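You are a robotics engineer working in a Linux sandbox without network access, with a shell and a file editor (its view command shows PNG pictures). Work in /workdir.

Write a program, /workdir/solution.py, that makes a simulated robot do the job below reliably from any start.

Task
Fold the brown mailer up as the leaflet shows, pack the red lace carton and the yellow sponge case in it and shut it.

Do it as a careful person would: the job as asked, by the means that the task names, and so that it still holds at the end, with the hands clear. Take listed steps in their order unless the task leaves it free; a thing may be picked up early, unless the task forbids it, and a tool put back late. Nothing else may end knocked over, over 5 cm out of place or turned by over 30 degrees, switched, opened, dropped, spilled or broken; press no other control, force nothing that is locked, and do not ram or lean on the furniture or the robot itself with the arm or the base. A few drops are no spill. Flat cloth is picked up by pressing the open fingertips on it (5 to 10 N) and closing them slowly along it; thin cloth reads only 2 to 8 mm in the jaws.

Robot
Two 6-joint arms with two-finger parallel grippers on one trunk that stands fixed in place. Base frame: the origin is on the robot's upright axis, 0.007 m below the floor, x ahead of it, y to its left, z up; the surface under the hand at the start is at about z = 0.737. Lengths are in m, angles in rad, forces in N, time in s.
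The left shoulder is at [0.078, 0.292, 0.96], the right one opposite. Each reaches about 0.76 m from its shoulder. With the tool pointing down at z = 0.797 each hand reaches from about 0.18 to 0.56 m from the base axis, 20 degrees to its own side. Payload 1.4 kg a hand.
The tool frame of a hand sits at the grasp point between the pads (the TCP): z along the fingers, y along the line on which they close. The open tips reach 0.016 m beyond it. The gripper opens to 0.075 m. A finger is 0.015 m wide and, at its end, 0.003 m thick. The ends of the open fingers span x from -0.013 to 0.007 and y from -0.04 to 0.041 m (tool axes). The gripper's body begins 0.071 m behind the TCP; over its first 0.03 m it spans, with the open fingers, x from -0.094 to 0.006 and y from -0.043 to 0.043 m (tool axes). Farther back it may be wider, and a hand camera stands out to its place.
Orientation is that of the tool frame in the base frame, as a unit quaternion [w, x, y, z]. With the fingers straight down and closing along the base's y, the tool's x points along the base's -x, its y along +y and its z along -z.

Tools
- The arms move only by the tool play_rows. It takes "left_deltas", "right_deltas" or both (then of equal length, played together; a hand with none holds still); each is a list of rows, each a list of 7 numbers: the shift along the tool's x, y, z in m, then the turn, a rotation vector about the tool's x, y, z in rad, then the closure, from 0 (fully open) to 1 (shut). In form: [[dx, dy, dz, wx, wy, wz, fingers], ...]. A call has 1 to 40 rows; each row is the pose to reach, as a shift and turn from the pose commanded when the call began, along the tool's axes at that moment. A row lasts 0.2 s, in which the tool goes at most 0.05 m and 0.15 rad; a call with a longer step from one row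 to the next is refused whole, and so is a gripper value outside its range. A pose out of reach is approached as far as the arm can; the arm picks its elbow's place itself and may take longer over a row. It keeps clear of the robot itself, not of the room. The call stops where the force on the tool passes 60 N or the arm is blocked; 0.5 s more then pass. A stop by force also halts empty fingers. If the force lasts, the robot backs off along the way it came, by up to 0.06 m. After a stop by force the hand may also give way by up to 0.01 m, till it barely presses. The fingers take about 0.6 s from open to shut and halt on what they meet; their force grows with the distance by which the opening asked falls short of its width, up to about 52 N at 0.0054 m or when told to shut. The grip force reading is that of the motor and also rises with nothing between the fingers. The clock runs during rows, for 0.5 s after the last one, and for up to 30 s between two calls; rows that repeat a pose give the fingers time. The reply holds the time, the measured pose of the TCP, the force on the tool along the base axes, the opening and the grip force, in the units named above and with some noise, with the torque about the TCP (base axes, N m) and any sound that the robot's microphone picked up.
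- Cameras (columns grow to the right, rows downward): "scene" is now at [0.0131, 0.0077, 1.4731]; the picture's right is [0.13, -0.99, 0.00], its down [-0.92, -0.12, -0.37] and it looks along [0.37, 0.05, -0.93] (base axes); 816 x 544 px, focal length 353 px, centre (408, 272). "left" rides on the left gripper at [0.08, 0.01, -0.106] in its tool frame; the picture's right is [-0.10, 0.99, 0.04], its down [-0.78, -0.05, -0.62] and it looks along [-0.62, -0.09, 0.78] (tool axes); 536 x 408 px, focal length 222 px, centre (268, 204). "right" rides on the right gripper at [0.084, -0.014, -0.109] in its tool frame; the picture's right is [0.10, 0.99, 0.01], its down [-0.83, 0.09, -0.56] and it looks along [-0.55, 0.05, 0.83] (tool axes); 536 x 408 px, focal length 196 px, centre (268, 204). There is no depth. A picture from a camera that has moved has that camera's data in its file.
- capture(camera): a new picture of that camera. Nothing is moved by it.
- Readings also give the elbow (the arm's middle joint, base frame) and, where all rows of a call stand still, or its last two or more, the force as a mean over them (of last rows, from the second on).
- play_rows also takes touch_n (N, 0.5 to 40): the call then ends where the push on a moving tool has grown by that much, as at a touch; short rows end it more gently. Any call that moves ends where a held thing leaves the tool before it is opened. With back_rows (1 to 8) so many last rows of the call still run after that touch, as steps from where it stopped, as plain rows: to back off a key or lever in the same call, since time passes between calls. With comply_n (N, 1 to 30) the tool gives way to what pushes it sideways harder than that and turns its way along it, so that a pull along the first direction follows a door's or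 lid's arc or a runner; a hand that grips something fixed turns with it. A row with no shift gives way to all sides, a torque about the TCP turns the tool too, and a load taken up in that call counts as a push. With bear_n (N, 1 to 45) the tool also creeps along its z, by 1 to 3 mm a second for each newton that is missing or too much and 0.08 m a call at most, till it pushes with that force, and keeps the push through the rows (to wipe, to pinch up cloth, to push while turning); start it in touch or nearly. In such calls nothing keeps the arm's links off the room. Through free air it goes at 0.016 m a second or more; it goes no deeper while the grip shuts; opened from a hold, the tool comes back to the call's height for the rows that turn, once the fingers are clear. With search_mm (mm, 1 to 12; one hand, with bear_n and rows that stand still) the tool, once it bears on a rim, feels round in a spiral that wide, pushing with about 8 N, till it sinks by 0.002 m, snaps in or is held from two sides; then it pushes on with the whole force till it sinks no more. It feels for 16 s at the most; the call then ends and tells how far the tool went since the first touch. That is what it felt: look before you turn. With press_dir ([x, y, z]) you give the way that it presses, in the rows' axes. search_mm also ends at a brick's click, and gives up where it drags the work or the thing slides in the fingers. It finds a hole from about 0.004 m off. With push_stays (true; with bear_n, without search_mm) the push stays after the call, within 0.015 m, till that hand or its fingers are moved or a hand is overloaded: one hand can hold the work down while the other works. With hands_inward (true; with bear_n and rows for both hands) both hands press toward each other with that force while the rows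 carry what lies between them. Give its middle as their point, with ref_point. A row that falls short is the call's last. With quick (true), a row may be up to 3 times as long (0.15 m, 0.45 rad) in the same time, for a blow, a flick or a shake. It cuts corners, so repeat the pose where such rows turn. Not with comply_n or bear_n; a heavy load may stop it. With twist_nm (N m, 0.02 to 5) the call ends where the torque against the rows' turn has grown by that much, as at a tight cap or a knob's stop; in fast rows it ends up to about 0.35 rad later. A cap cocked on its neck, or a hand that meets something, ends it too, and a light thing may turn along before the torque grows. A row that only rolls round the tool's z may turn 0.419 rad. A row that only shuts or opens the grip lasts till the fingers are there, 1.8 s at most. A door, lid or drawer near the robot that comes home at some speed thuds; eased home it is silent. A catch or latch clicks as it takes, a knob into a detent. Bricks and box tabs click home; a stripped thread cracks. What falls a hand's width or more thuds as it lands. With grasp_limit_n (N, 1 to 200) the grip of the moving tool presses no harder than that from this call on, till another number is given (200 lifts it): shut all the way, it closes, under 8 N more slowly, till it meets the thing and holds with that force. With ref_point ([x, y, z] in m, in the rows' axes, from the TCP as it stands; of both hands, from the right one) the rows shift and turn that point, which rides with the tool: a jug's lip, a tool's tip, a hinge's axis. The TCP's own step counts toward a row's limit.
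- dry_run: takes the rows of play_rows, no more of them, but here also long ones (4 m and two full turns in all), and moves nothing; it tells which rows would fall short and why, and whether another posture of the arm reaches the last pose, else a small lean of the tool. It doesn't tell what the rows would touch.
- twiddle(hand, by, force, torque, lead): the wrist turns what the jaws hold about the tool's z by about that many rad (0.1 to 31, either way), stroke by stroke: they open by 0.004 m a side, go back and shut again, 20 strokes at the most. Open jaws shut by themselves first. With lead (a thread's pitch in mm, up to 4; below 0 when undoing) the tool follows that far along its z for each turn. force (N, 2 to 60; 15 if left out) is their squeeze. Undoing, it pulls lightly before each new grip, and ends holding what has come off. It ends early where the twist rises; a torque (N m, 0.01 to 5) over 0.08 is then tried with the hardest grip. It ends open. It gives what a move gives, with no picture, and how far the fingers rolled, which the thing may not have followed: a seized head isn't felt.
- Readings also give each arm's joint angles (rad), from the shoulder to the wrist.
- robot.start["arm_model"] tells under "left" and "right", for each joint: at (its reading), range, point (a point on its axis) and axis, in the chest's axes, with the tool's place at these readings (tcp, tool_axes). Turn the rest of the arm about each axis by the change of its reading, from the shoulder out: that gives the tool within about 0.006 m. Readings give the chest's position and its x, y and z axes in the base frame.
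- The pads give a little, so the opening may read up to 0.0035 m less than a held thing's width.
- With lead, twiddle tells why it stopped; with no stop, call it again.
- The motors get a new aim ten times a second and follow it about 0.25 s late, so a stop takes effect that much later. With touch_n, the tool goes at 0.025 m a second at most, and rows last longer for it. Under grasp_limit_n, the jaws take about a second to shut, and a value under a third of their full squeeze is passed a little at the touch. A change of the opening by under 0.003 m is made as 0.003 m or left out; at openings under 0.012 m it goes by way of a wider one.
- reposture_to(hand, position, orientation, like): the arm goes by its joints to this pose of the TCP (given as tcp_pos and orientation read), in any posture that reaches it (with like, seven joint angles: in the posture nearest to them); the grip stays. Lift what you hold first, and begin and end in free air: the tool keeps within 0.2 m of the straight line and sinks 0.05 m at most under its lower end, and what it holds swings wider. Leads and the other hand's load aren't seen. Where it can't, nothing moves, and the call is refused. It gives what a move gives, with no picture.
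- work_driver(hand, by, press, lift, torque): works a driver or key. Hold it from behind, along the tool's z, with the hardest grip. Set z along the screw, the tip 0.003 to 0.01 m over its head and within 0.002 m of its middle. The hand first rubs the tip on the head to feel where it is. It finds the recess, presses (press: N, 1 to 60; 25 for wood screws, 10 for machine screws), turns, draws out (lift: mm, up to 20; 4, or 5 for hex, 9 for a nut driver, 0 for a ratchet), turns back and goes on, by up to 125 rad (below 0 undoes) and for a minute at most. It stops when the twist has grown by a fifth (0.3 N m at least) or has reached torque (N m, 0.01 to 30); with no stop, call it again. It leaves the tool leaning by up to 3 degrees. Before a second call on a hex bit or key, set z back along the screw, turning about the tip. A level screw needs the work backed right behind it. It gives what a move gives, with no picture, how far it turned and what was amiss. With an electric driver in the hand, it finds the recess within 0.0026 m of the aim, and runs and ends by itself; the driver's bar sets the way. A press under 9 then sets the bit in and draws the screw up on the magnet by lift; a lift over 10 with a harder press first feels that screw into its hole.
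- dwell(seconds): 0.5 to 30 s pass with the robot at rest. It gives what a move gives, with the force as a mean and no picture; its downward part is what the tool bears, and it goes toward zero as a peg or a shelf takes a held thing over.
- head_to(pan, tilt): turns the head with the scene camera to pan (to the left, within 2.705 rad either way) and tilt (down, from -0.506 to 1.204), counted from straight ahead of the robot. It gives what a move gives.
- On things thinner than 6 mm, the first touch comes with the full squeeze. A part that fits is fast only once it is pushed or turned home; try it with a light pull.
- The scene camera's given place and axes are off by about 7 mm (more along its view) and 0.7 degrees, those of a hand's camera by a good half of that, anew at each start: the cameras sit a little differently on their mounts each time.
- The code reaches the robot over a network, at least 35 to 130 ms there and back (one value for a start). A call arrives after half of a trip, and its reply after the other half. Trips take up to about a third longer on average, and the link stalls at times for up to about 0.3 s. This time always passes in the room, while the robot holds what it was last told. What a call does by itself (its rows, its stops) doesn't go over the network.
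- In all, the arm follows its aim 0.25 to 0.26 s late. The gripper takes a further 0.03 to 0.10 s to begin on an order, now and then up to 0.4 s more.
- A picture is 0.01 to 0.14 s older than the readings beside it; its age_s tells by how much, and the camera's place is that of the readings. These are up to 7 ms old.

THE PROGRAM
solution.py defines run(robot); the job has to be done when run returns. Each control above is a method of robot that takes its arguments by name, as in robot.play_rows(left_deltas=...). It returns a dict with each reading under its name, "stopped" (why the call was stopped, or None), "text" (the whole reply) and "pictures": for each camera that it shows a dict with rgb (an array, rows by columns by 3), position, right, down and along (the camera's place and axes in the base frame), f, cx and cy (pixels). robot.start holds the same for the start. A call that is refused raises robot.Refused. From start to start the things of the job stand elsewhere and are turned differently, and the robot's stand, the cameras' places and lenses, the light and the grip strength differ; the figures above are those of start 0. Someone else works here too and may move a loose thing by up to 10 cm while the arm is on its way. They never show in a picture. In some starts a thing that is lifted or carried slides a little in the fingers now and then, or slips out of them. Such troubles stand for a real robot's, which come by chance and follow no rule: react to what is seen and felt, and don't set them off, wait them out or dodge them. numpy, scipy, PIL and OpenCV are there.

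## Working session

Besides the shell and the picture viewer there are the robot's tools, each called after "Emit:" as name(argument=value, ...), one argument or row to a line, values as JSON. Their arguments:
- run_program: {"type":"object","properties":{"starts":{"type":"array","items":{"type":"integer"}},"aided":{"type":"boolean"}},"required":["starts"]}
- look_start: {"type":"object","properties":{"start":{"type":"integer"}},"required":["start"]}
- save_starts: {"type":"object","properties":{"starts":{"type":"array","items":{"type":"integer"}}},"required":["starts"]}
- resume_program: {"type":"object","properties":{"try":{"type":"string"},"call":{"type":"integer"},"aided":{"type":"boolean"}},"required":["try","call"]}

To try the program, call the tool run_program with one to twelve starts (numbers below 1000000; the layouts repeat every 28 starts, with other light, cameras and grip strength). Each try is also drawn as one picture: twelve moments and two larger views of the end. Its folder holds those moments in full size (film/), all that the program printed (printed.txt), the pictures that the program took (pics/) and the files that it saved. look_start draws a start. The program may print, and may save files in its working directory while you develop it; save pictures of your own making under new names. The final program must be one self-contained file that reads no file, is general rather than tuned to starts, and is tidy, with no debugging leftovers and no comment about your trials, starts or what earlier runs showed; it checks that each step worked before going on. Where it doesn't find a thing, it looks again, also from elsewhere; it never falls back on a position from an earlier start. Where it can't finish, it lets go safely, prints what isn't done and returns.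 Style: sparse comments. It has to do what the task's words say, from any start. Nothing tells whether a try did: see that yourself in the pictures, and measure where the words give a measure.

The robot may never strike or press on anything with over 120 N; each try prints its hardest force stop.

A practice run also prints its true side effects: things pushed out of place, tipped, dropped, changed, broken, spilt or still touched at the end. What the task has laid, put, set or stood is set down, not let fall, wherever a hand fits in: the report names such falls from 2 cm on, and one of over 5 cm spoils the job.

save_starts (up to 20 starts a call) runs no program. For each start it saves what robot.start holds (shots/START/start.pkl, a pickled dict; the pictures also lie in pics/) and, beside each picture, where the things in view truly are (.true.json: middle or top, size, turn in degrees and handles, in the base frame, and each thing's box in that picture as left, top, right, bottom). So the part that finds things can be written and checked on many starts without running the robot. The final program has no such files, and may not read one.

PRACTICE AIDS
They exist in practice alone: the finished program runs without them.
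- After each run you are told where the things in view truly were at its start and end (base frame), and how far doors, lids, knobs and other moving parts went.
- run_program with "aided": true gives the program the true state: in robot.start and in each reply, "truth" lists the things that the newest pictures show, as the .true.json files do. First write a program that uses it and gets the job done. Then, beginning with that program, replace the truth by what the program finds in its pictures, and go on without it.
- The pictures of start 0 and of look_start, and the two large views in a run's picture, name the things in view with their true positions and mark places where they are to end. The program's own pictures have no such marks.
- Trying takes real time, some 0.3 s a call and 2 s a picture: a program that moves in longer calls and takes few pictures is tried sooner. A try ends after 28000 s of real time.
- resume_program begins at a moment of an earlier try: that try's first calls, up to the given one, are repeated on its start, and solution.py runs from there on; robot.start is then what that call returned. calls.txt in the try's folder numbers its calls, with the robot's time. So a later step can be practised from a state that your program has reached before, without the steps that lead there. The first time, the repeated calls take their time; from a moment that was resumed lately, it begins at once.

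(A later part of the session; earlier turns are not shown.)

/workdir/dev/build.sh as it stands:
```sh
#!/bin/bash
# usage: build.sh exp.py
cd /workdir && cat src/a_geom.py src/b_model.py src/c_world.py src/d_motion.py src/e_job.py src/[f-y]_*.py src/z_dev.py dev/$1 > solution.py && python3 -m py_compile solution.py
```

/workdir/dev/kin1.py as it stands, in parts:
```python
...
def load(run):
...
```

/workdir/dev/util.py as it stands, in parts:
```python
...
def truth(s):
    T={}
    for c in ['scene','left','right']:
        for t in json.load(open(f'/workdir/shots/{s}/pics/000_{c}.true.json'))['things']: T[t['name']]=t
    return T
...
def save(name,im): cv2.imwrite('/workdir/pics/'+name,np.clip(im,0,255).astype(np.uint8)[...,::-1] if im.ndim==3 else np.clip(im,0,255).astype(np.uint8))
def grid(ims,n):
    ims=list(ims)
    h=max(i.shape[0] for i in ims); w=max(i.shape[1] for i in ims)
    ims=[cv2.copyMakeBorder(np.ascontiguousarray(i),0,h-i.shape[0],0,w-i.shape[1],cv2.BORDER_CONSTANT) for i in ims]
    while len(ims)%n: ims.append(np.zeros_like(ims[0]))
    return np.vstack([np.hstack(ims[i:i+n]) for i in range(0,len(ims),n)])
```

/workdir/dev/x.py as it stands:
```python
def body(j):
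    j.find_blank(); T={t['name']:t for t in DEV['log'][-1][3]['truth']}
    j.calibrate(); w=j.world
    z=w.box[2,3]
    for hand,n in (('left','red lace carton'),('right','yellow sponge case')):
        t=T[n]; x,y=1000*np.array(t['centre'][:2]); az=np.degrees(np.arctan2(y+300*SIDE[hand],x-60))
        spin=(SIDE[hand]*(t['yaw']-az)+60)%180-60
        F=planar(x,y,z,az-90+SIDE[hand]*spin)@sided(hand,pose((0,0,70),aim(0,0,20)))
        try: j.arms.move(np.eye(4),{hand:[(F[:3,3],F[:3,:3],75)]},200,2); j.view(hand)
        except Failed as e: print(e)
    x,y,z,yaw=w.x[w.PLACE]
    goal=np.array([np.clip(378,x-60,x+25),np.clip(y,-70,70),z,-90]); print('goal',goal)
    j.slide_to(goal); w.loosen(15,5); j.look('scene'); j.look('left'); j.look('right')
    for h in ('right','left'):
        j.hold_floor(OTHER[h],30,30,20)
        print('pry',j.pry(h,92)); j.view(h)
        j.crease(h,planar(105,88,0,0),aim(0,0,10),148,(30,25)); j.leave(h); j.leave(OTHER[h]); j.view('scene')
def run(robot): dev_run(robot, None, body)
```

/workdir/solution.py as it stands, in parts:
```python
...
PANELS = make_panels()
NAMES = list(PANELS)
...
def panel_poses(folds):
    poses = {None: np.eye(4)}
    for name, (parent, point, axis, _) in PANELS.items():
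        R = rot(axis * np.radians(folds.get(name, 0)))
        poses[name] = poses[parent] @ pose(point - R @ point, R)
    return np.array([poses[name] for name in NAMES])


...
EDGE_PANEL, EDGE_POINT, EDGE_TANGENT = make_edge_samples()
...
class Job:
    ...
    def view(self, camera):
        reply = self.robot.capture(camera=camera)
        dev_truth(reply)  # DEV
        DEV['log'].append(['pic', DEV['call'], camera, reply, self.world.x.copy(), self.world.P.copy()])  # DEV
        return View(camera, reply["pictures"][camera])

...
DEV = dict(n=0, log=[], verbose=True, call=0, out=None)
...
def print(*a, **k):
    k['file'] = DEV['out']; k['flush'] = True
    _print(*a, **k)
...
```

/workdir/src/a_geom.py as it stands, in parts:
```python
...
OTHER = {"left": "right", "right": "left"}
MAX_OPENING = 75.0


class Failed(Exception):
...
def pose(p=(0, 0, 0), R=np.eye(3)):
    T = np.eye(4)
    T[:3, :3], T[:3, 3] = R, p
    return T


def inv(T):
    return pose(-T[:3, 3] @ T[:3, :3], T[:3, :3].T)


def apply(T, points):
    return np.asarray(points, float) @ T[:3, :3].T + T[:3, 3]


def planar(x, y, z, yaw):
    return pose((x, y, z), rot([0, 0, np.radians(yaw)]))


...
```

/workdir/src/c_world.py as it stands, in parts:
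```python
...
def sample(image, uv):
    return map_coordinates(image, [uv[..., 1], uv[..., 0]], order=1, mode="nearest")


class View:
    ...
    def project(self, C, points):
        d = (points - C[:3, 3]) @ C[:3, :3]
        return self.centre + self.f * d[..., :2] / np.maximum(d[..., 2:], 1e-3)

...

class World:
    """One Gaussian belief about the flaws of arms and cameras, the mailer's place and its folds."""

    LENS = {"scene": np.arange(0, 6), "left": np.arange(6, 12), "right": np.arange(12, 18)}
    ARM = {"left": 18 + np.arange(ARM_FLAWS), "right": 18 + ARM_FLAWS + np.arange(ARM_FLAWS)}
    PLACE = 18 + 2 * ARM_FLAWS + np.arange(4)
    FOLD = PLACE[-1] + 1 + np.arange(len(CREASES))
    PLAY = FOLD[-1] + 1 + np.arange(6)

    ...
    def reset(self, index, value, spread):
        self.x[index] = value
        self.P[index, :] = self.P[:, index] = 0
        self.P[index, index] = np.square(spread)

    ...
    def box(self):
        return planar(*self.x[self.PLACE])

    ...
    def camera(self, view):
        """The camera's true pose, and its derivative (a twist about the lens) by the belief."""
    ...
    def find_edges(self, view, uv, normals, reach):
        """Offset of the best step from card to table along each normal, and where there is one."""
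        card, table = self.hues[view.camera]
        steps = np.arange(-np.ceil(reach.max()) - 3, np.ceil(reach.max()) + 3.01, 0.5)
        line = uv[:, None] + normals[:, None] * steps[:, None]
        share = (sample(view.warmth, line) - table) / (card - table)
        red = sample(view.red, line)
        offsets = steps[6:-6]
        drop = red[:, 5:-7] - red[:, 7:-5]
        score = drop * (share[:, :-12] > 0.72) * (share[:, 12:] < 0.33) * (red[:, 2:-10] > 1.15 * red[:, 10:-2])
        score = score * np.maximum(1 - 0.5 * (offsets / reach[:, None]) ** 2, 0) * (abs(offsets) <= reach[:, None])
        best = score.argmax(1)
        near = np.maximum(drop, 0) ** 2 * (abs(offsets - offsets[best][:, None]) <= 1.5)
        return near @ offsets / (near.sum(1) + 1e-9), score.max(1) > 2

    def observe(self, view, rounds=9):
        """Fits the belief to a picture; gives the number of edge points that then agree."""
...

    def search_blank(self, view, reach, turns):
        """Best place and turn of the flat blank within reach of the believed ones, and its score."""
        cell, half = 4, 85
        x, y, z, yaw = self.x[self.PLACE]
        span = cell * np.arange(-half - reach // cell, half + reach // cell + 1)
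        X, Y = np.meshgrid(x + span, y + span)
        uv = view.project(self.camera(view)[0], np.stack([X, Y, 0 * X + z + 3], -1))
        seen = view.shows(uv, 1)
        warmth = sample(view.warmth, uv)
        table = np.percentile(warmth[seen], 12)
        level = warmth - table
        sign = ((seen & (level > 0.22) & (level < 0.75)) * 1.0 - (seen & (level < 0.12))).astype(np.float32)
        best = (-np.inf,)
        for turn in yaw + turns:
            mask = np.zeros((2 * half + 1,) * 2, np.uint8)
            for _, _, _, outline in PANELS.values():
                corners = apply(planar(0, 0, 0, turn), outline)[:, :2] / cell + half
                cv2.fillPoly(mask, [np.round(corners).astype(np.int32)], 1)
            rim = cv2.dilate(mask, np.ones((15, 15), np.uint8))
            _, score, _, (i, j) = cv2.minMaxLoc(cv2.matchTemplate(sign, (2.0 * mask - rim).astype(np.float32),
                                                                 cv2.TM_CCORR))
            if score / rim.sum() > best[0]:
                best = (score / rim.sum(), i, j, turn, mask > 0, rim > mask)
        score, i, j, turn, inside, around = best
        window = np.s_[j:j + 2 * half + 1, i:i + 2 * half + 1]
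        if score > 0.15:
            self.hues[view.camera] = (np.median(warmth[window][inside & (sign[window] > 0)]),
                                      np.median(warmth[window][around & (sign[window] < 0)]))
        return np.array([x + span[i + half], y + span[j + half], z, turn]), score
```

```bash
cd /workdir && python3 - <<'EOF'
s=open('src/c_world.py').read()
i=s.index('    def search_blank')
s=s[:i]+'''    def surfaces(self, view):
        """Which pixels show card and which the table's top."""
        if view.camera not in self.hues:
            level = view.warmth - np.percentile(view.warmth[view.red > 25], 6)
            return (level > 0.23) & (level < 0.75), level < 0.12
        card, table, blueness = self.hues[view.camera]
        share = (view.warmth - table) / (card - table)
        return (share > 0.72) & (share < 1.7) & (abs(view.blueness - blueness + 0.07) < 0.24), share < 0.3

    def plan(self, view, half, cell=4, height=0):
        x, y, z, _ = self.x[self.PLACE]
        return Plan(view, self.camera(view)[0], pose((x, y, z + height)), half, cell)

    def search(self, view, reach, guesses):
        """Of the guesses (turn, folds), moved by up to reach, the one that best covers the card in view."""
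        wide, near = self.plan(view, 360 + reach), self.plan(view, 360)
        card, table = (wide.lay(mask) for mask in self.surfaces(view))
        best = (-np.inf,)
        for turn, folds in guesses:
            poses = self.box @ planar(0, 0, 0, turn) @ panel_poses({**self.folds, **folds})
            cover = near.cover([apply(T, PANELS[name][3]) for name, T in zip(NAMES, poses)])
            rim = cv2.dilate(cover, np.ones((15, 15))) - cover
            scores = (cv2.matchTemplate(card - table, cover, cv2.TM_CCORR)
                      - (reach > 0) * cv2.matchTemplate(card, rim, cv2.TM_CCORR))
            _, score, _, corner = cv2.minMaxLoc(scores)
            if score > best[0] + 3:
                best = score, score / cover.sum(), [*(wide.cell * np.array(corner) - reach), 0, turn], folds
        return best[1:]

    def learn_hues(self, view, change):
        plan = self.plan(view, 600)
        poses = planar(*self.x[self.PLACE] + change) @ panel_poses(self.folds)
        cover = plan.cover([apply(T, PANELS[name][3]) for name, T in zip(NAMES, poses)])
        card, table = (plan.lay(mask) > 0.9 for mask in self.surfaces(view))
        card, table = card & (cover > 0), table & (cv2.dilate(cover, np.ones((15, 15))) > cover)
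        warmth, blueness = plan.lay(view.warmth), plan.lay(view.blueness)
        self.hues[view.camera] = np.median(warmth[card]), np.median(warmth[table]), np.median(blueness[card])

    def free_place(self, view, wanted):
        """The place nearest to the wanted one to which the mailer can slide on free table."""
        plan, place = self.plan(view, 560), self.x[self.PLACE]
        poses = panel_poses(self.folds)
        cover = plan.cover([apply(self.box @ T, PANELS[name][3]) for name, T in zip(NAMES, poses)])
        green = cv2.medianBlur(np.uint8(plan.lay(self.surfaces(view)[1]) > 0.5), 5)
        parts = cv2.findContours(green, cv2.RETR_EXTERNAL, cv2.CHAIN_APPROX_SIMPLE)[0]
        hull = cv2.convexHull(np.vstack([part for part in parts if cv2.contourArea(part) > 2000]))
        top = cv2.fillPoly(0 * green, [hull], 1)
        free = np.uint8((green >= top) | (cv2.dilate(cover, np.ones((7, 7))) > 0)
                        | (cv2.erode(top, np.ones((9, 9))) == 0) & (plan.points[..., 0] < place[0]))
        room, support = (plan.cell * cv2.distanceTransform(m, cv2.DIST_L2, 3) for m in (free, top))
        room = np.where(plan.points[..., 0] > place[0] + 200, np.minimum(room, support), room)
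        edge = (np.einsum("nij,nj->ni", poses[EDGE_PANEL, :3, :3], EDGE_POINT) + poses[EDGE_PANEL, :3, 3])[::3]
        edge[:, 2] = 0
        feet = np.array([(-90, -66, 0), (90, -66, 0)])

        def cost(goal):
            swept = np.vstack([apply(planar(*place + share * (goal - place)), edge) for share in (0.25, 0.5, 0.75, 1)])
            clearance = sample(room, plan.cells(swept)).min()
            ledge = sample(support, plan.cells(apply(planar(*goal), feet))).min()
            return (np.sum(((goal - wanted) / [20, 45, np.inf, 6]) ** 2)
                    + (max(25 - clearance, 0) / 3) ** 2 + (max(32 - ledge, 0) / 4) ** 2)

        self.dev = plan, room, support  # DEV
        return min((np.array([x, y, place[2], wanted[3] + turn]) for x in wanted[0] + np.arange(-64, 41, 8)
                    for y in wanted[1] + np.arange(-105, 106, 15) for turn in (-10, -5, 0, 5, 10)), key=cost)

    def find_item(self, view, item, frame, reach):
        """The item's frame, if it lies flat on the given frame's plane within reach of its origin."""
        card, table, blueness = self.hues[view.camera]
        if item == "case":
            mask = view.blueness < blueness - 0.45
        else:
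            share = (view.warmth - table) / (card - table)
            bright = view.red > 1.45 * np.median(np.append(view.red[share < 0.2], 60))
            mask = (share > 1.8) & (view.red > 30) | bright & (share > 0.3) & (view.blueness > blueness + 0.1)
        plan = Plan(view, self.camera(view)[0], frame @ pose((0, 0, 12)), reach + 70, 2)
        blobs = cv2.morphologyEx(np.uint8(plan.lay(mask) > 0.5), cv2.MORPH_CLOSE, np.ones((5, 5)))
        blobs = cv2.morphologyEx(blobs, cv2.MORPH_OPEN, np.ones((5, 5)))
        self.dev = blobs  # DEV
        best = (1, None)
        for blob in cv2.findContours(blobs, cv2.RETR_EXTERNAL, cv2.CHAIN_APPROX_SIMPLE)[0]:
            centre, size, turn = cv2.minAreaRect(blob)
            misfit = np.linalg.norm((np.sort(size) * plan.cell - ITEMS[item] - 3) / [20, 28])
            if misfit < best[0] and cv2.contourArea(blob) > 0.65 * np.prod(size):
                best = misfit, frame @ planar(*(plan.cell * np.array(centre) - plan.half), 0,
                                              turn + 90 * (size[0] > size[1]))
        self.dev_misfit = best[0]  # DEV
        return best[1]
'''
s=s.replace('card, table = self.hues[view.camera]\n        steps','card, table, _ = self.hues[view.camera]\n        steps')
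s=s.replace('''class World:''','''class Plan:
    """A square grid on the XY plane of a frame, as a camera at C sees it."""

    def __init__(self, view, C, frame, half, cell):
        self.frame, self.half, self.cell = frame, half, cell
        self.eye = apply(inv(frame), C[:3, 3])
        X, Y = np.meshgrid(*[np.arange(-half, half + 1, cell)] * 2)
        self.points = apply(frame, np.stack([X, Y, 0 * X], -1))
        self.uv = np.clip(view.project(C, self.points), -9, 9999).astype(np.float32)

    def lay(self, image):
        return cv2.remap(image.astype(np.float32), self.uv, None, cv2.INTER_LINEAR)

    def cells(self, points):
        rays = apply(inv(self.frame), points) - self.eye
        return (self.eye[:2] - rays[:, :2] * self.eye[2] / rays[:, 2:] + self.half) / self.cell

    def cover(self, polygons):
        mask = np.zeros(self.uv.shape[:2], np.float32)
        for corners in polygons:
            cv2.fillPoly(mask, [np.round(16 * self.cells(corners)).astype(np.int32)], 1, shift=4)
        return mask


class World:''')
open('src/c_world.py','w').write(s)
s=open('src/a_geom.py').read()
s=s.replace('MAX_OPENING = 75.0\n','MAX_OPENING = 75.0\nITEMS = {"carton": (46, 110), "case": (48, 96)}\n')
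open('src/a_geom.py','w').write(s)
EOF
dev/build.sh x.py; cat > /tmp/pv.py <<'EOF'
import sys,time; sys.path.insert(0,'/workdir/dev')
from geo import *
import solution as S
S.dev_seen=lambda *a:0
ims=[];im2=[]
def err(F,t): 
    return 'none' if F is None else '%s %.0f'%((F[:2,3]-1000*np.array(t['centre'][:2])).round(),(np.degrees(np.arctan2(F[1,1],F[0,1]))-t['yaw']+90)%180-90)
N={'carton':'red lace carton','case':'yellow sponge case'}
for s in (4,5,8,10,24,26):
    L=pickle.load(open('/workdir/runs/055_start%d/log.pkl'%s,'rb'))
    P=[e for e in L if e[0]=='pic']; T=util.truth(s)
    w=World(L[0][3]); v=View('scene',P[0][3]['pictures']['scene']); t=time.time()
    fit,ch,_=w.search(v,240,[(a,{}) for a in range(-72,73,3)]); w.learn_hues(v,ch); w.reset(w.PLACE,w.x[w.PLACE]+ch,[30,30,8,5]); n=w.observe(v)
    t1=time.time(); g=w.free_place(v,np.array([378,0,0,-90])); print(s,'%.2f'%fit,n,w.x[w.PLACE],g,np.array(w.hues['scene'])*100,'%.1f %.1f s'%(t1-t,time.time()-t1))
    plan,room,sup=w.dev
    im=np.stack([plan.lay(v.rgb[...,k]) for k in range(3)],-1); im[room==0]+=(80,0,0); im[sup==0]+=(0,0,80); im=np.clip(im,0,255).astype(np.uint8)
    for n in NAMES: cv2.polylines(im,[plan.cells(apply(planar(*g),PANELS[n][3])).round().astype(np.int32)],True,(0,255,255))
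    ims.append(im.transpose(1,0,2)[::-1,::-1])
    for it in ITEMS: F=w.find_item(v,it,pose((400,0,w.box[2,3])),600); print('   scene',it,err(F,T[N[it]]),'%.2f'%w.dev_misfit,end='')
    for e in P[1:3]:
        w.x=e[4].copy(); v=View(e[2],e[3]['pictures'][e[2]]); fit,ch,_=w.search(v,60,[(a,{}) for a in range(-8,9,2)]); w.learn_hues(v,ch); print(' |',e[2],'%.2f'%fit,np.array(w.hues[e[2]])*100,end='')
    print()
    for e in P[11:13]:
        if e[2]!='scene' and e[1]<22:
            w.x=e[4].copy(); v=View(e[2],e[3]['pictures'][e[2]]); it='carton' if e[2]=='left' else 'case'; c=T[N[it]]['centre']
            F=w.find_item(v,it,pose((1000*c[0],1000*c[1],w.box[2,3])),130); print('   hand',it,err(F,T[N[it]]),'%.2f'%w.dev_misfit,end=''); im2.append(np.dstack([w.dev*200+30]*3))
    print()
util.save('a.jpg',np.vstack([util.grid(ims,3),cv2.resize(util.grid(im2,6),(843,281))]))
EOF
python3 /tmp/pv.py
```

```text
4 0.96 262 [ 460.444  -53.053  732.376 -122.738] [418.    -60.    732.376 -95.   ] [ 12.784 -19.66  -36.603] 0.3 0.2 s
   scene carton [ 3. 11.] 1 0.60   scene case [ 2. 10.] 0 0.26 | left 0.75 [ 21.216 -11.15  -39.54 ] | right 0.65 [ 30.162  -5.828 -47.688]
   hand carton [ 5. 10.] 1 0.26
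5 0.84 259 [ 340.168  -88.322  724.406 -143.282] [ 354.     -45.     724.406 -100.   ] [ 20.723 -12.446 -44.821] 0.3 0.2 s
   scene carton [5. 7.] -1 0.41   scene case [-1.  7.] -0 0.43 | left 0.67 [ 12.652 -21.045 -55.966] | right 0.62 [ 14.392 -14.39  -38.399]
   hand carton [12.  8.] 1 0.26   hand case [17.  3.] -0 0.22
8 0.84 267 [315.609 -52.878 721.081 -94.537] [346.    -45.    721.081 -90.   ] [ 10.517 -31.94  -34.14 ] 0.3 0.2 s
   scene carton [ 0. -3.] -1 0.34   scene case [-2. -8.] 0 0.31 | left 0.73 [ 14.527 -27.008 -35.116] | right 0.90 [ 20.319 -21.515 -31.105]
   hand carton [ 9. -1.] -1 0.28   hand case [ 5. -6.] 1 0.22
10 0.94 313 [ 379.61  -127.143  728.987  -82.656] [378.    -45.    728.987 -90.   ] [ 24.465  -8.769 -42.351] 0.3 0.2 s
   scene carton [-0. -3.] 1 0.48   scene case [-3. -5.] -0 0.45 | left 0.84 [ 21.615 -10.542 -29.809] | right 0.63 [ 17.616 -16.831 -42.687]
   hand carton [1. 6.] 1 0.20   hand case [10.  1.] 1 0.17
24 0.92 262 [306.776  50.518 732.389 -62.581] [338.      0.    732.389 -90.   ] [ 23.702 -13.41  -38.393] 0.3 0.2 s
   scene carton [-8. -2.] -0 0.42   scene case [-4. -5.] 3 0.51 | left 0.69 [ 19.81  -15.567 -27.751] | right 0.87 [ 12.953 -18.461 -29.493]
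   hand carton [ 1. -2.] -0 0.24   hand case [-0. -7.] -0 0.16
26 0.90 275 [368.821 -34.283 726.153 -49.722] [378.      0.    726.153 -90.   ] [ 16.861 -19.849 -29.833] 0.3 0.2 s
   scene carton [  8. -14.] -0 0.45   scene case [ 10. -14.] -4 0.27 | left 0.82 [ 16.239 -28.374 -32.136] | right 0.85 [ 19.018 -27.113 -24.829]
   hand carton [-1.  1.] 0 0.25   hand case [-2. -8.] -2 0.08
```

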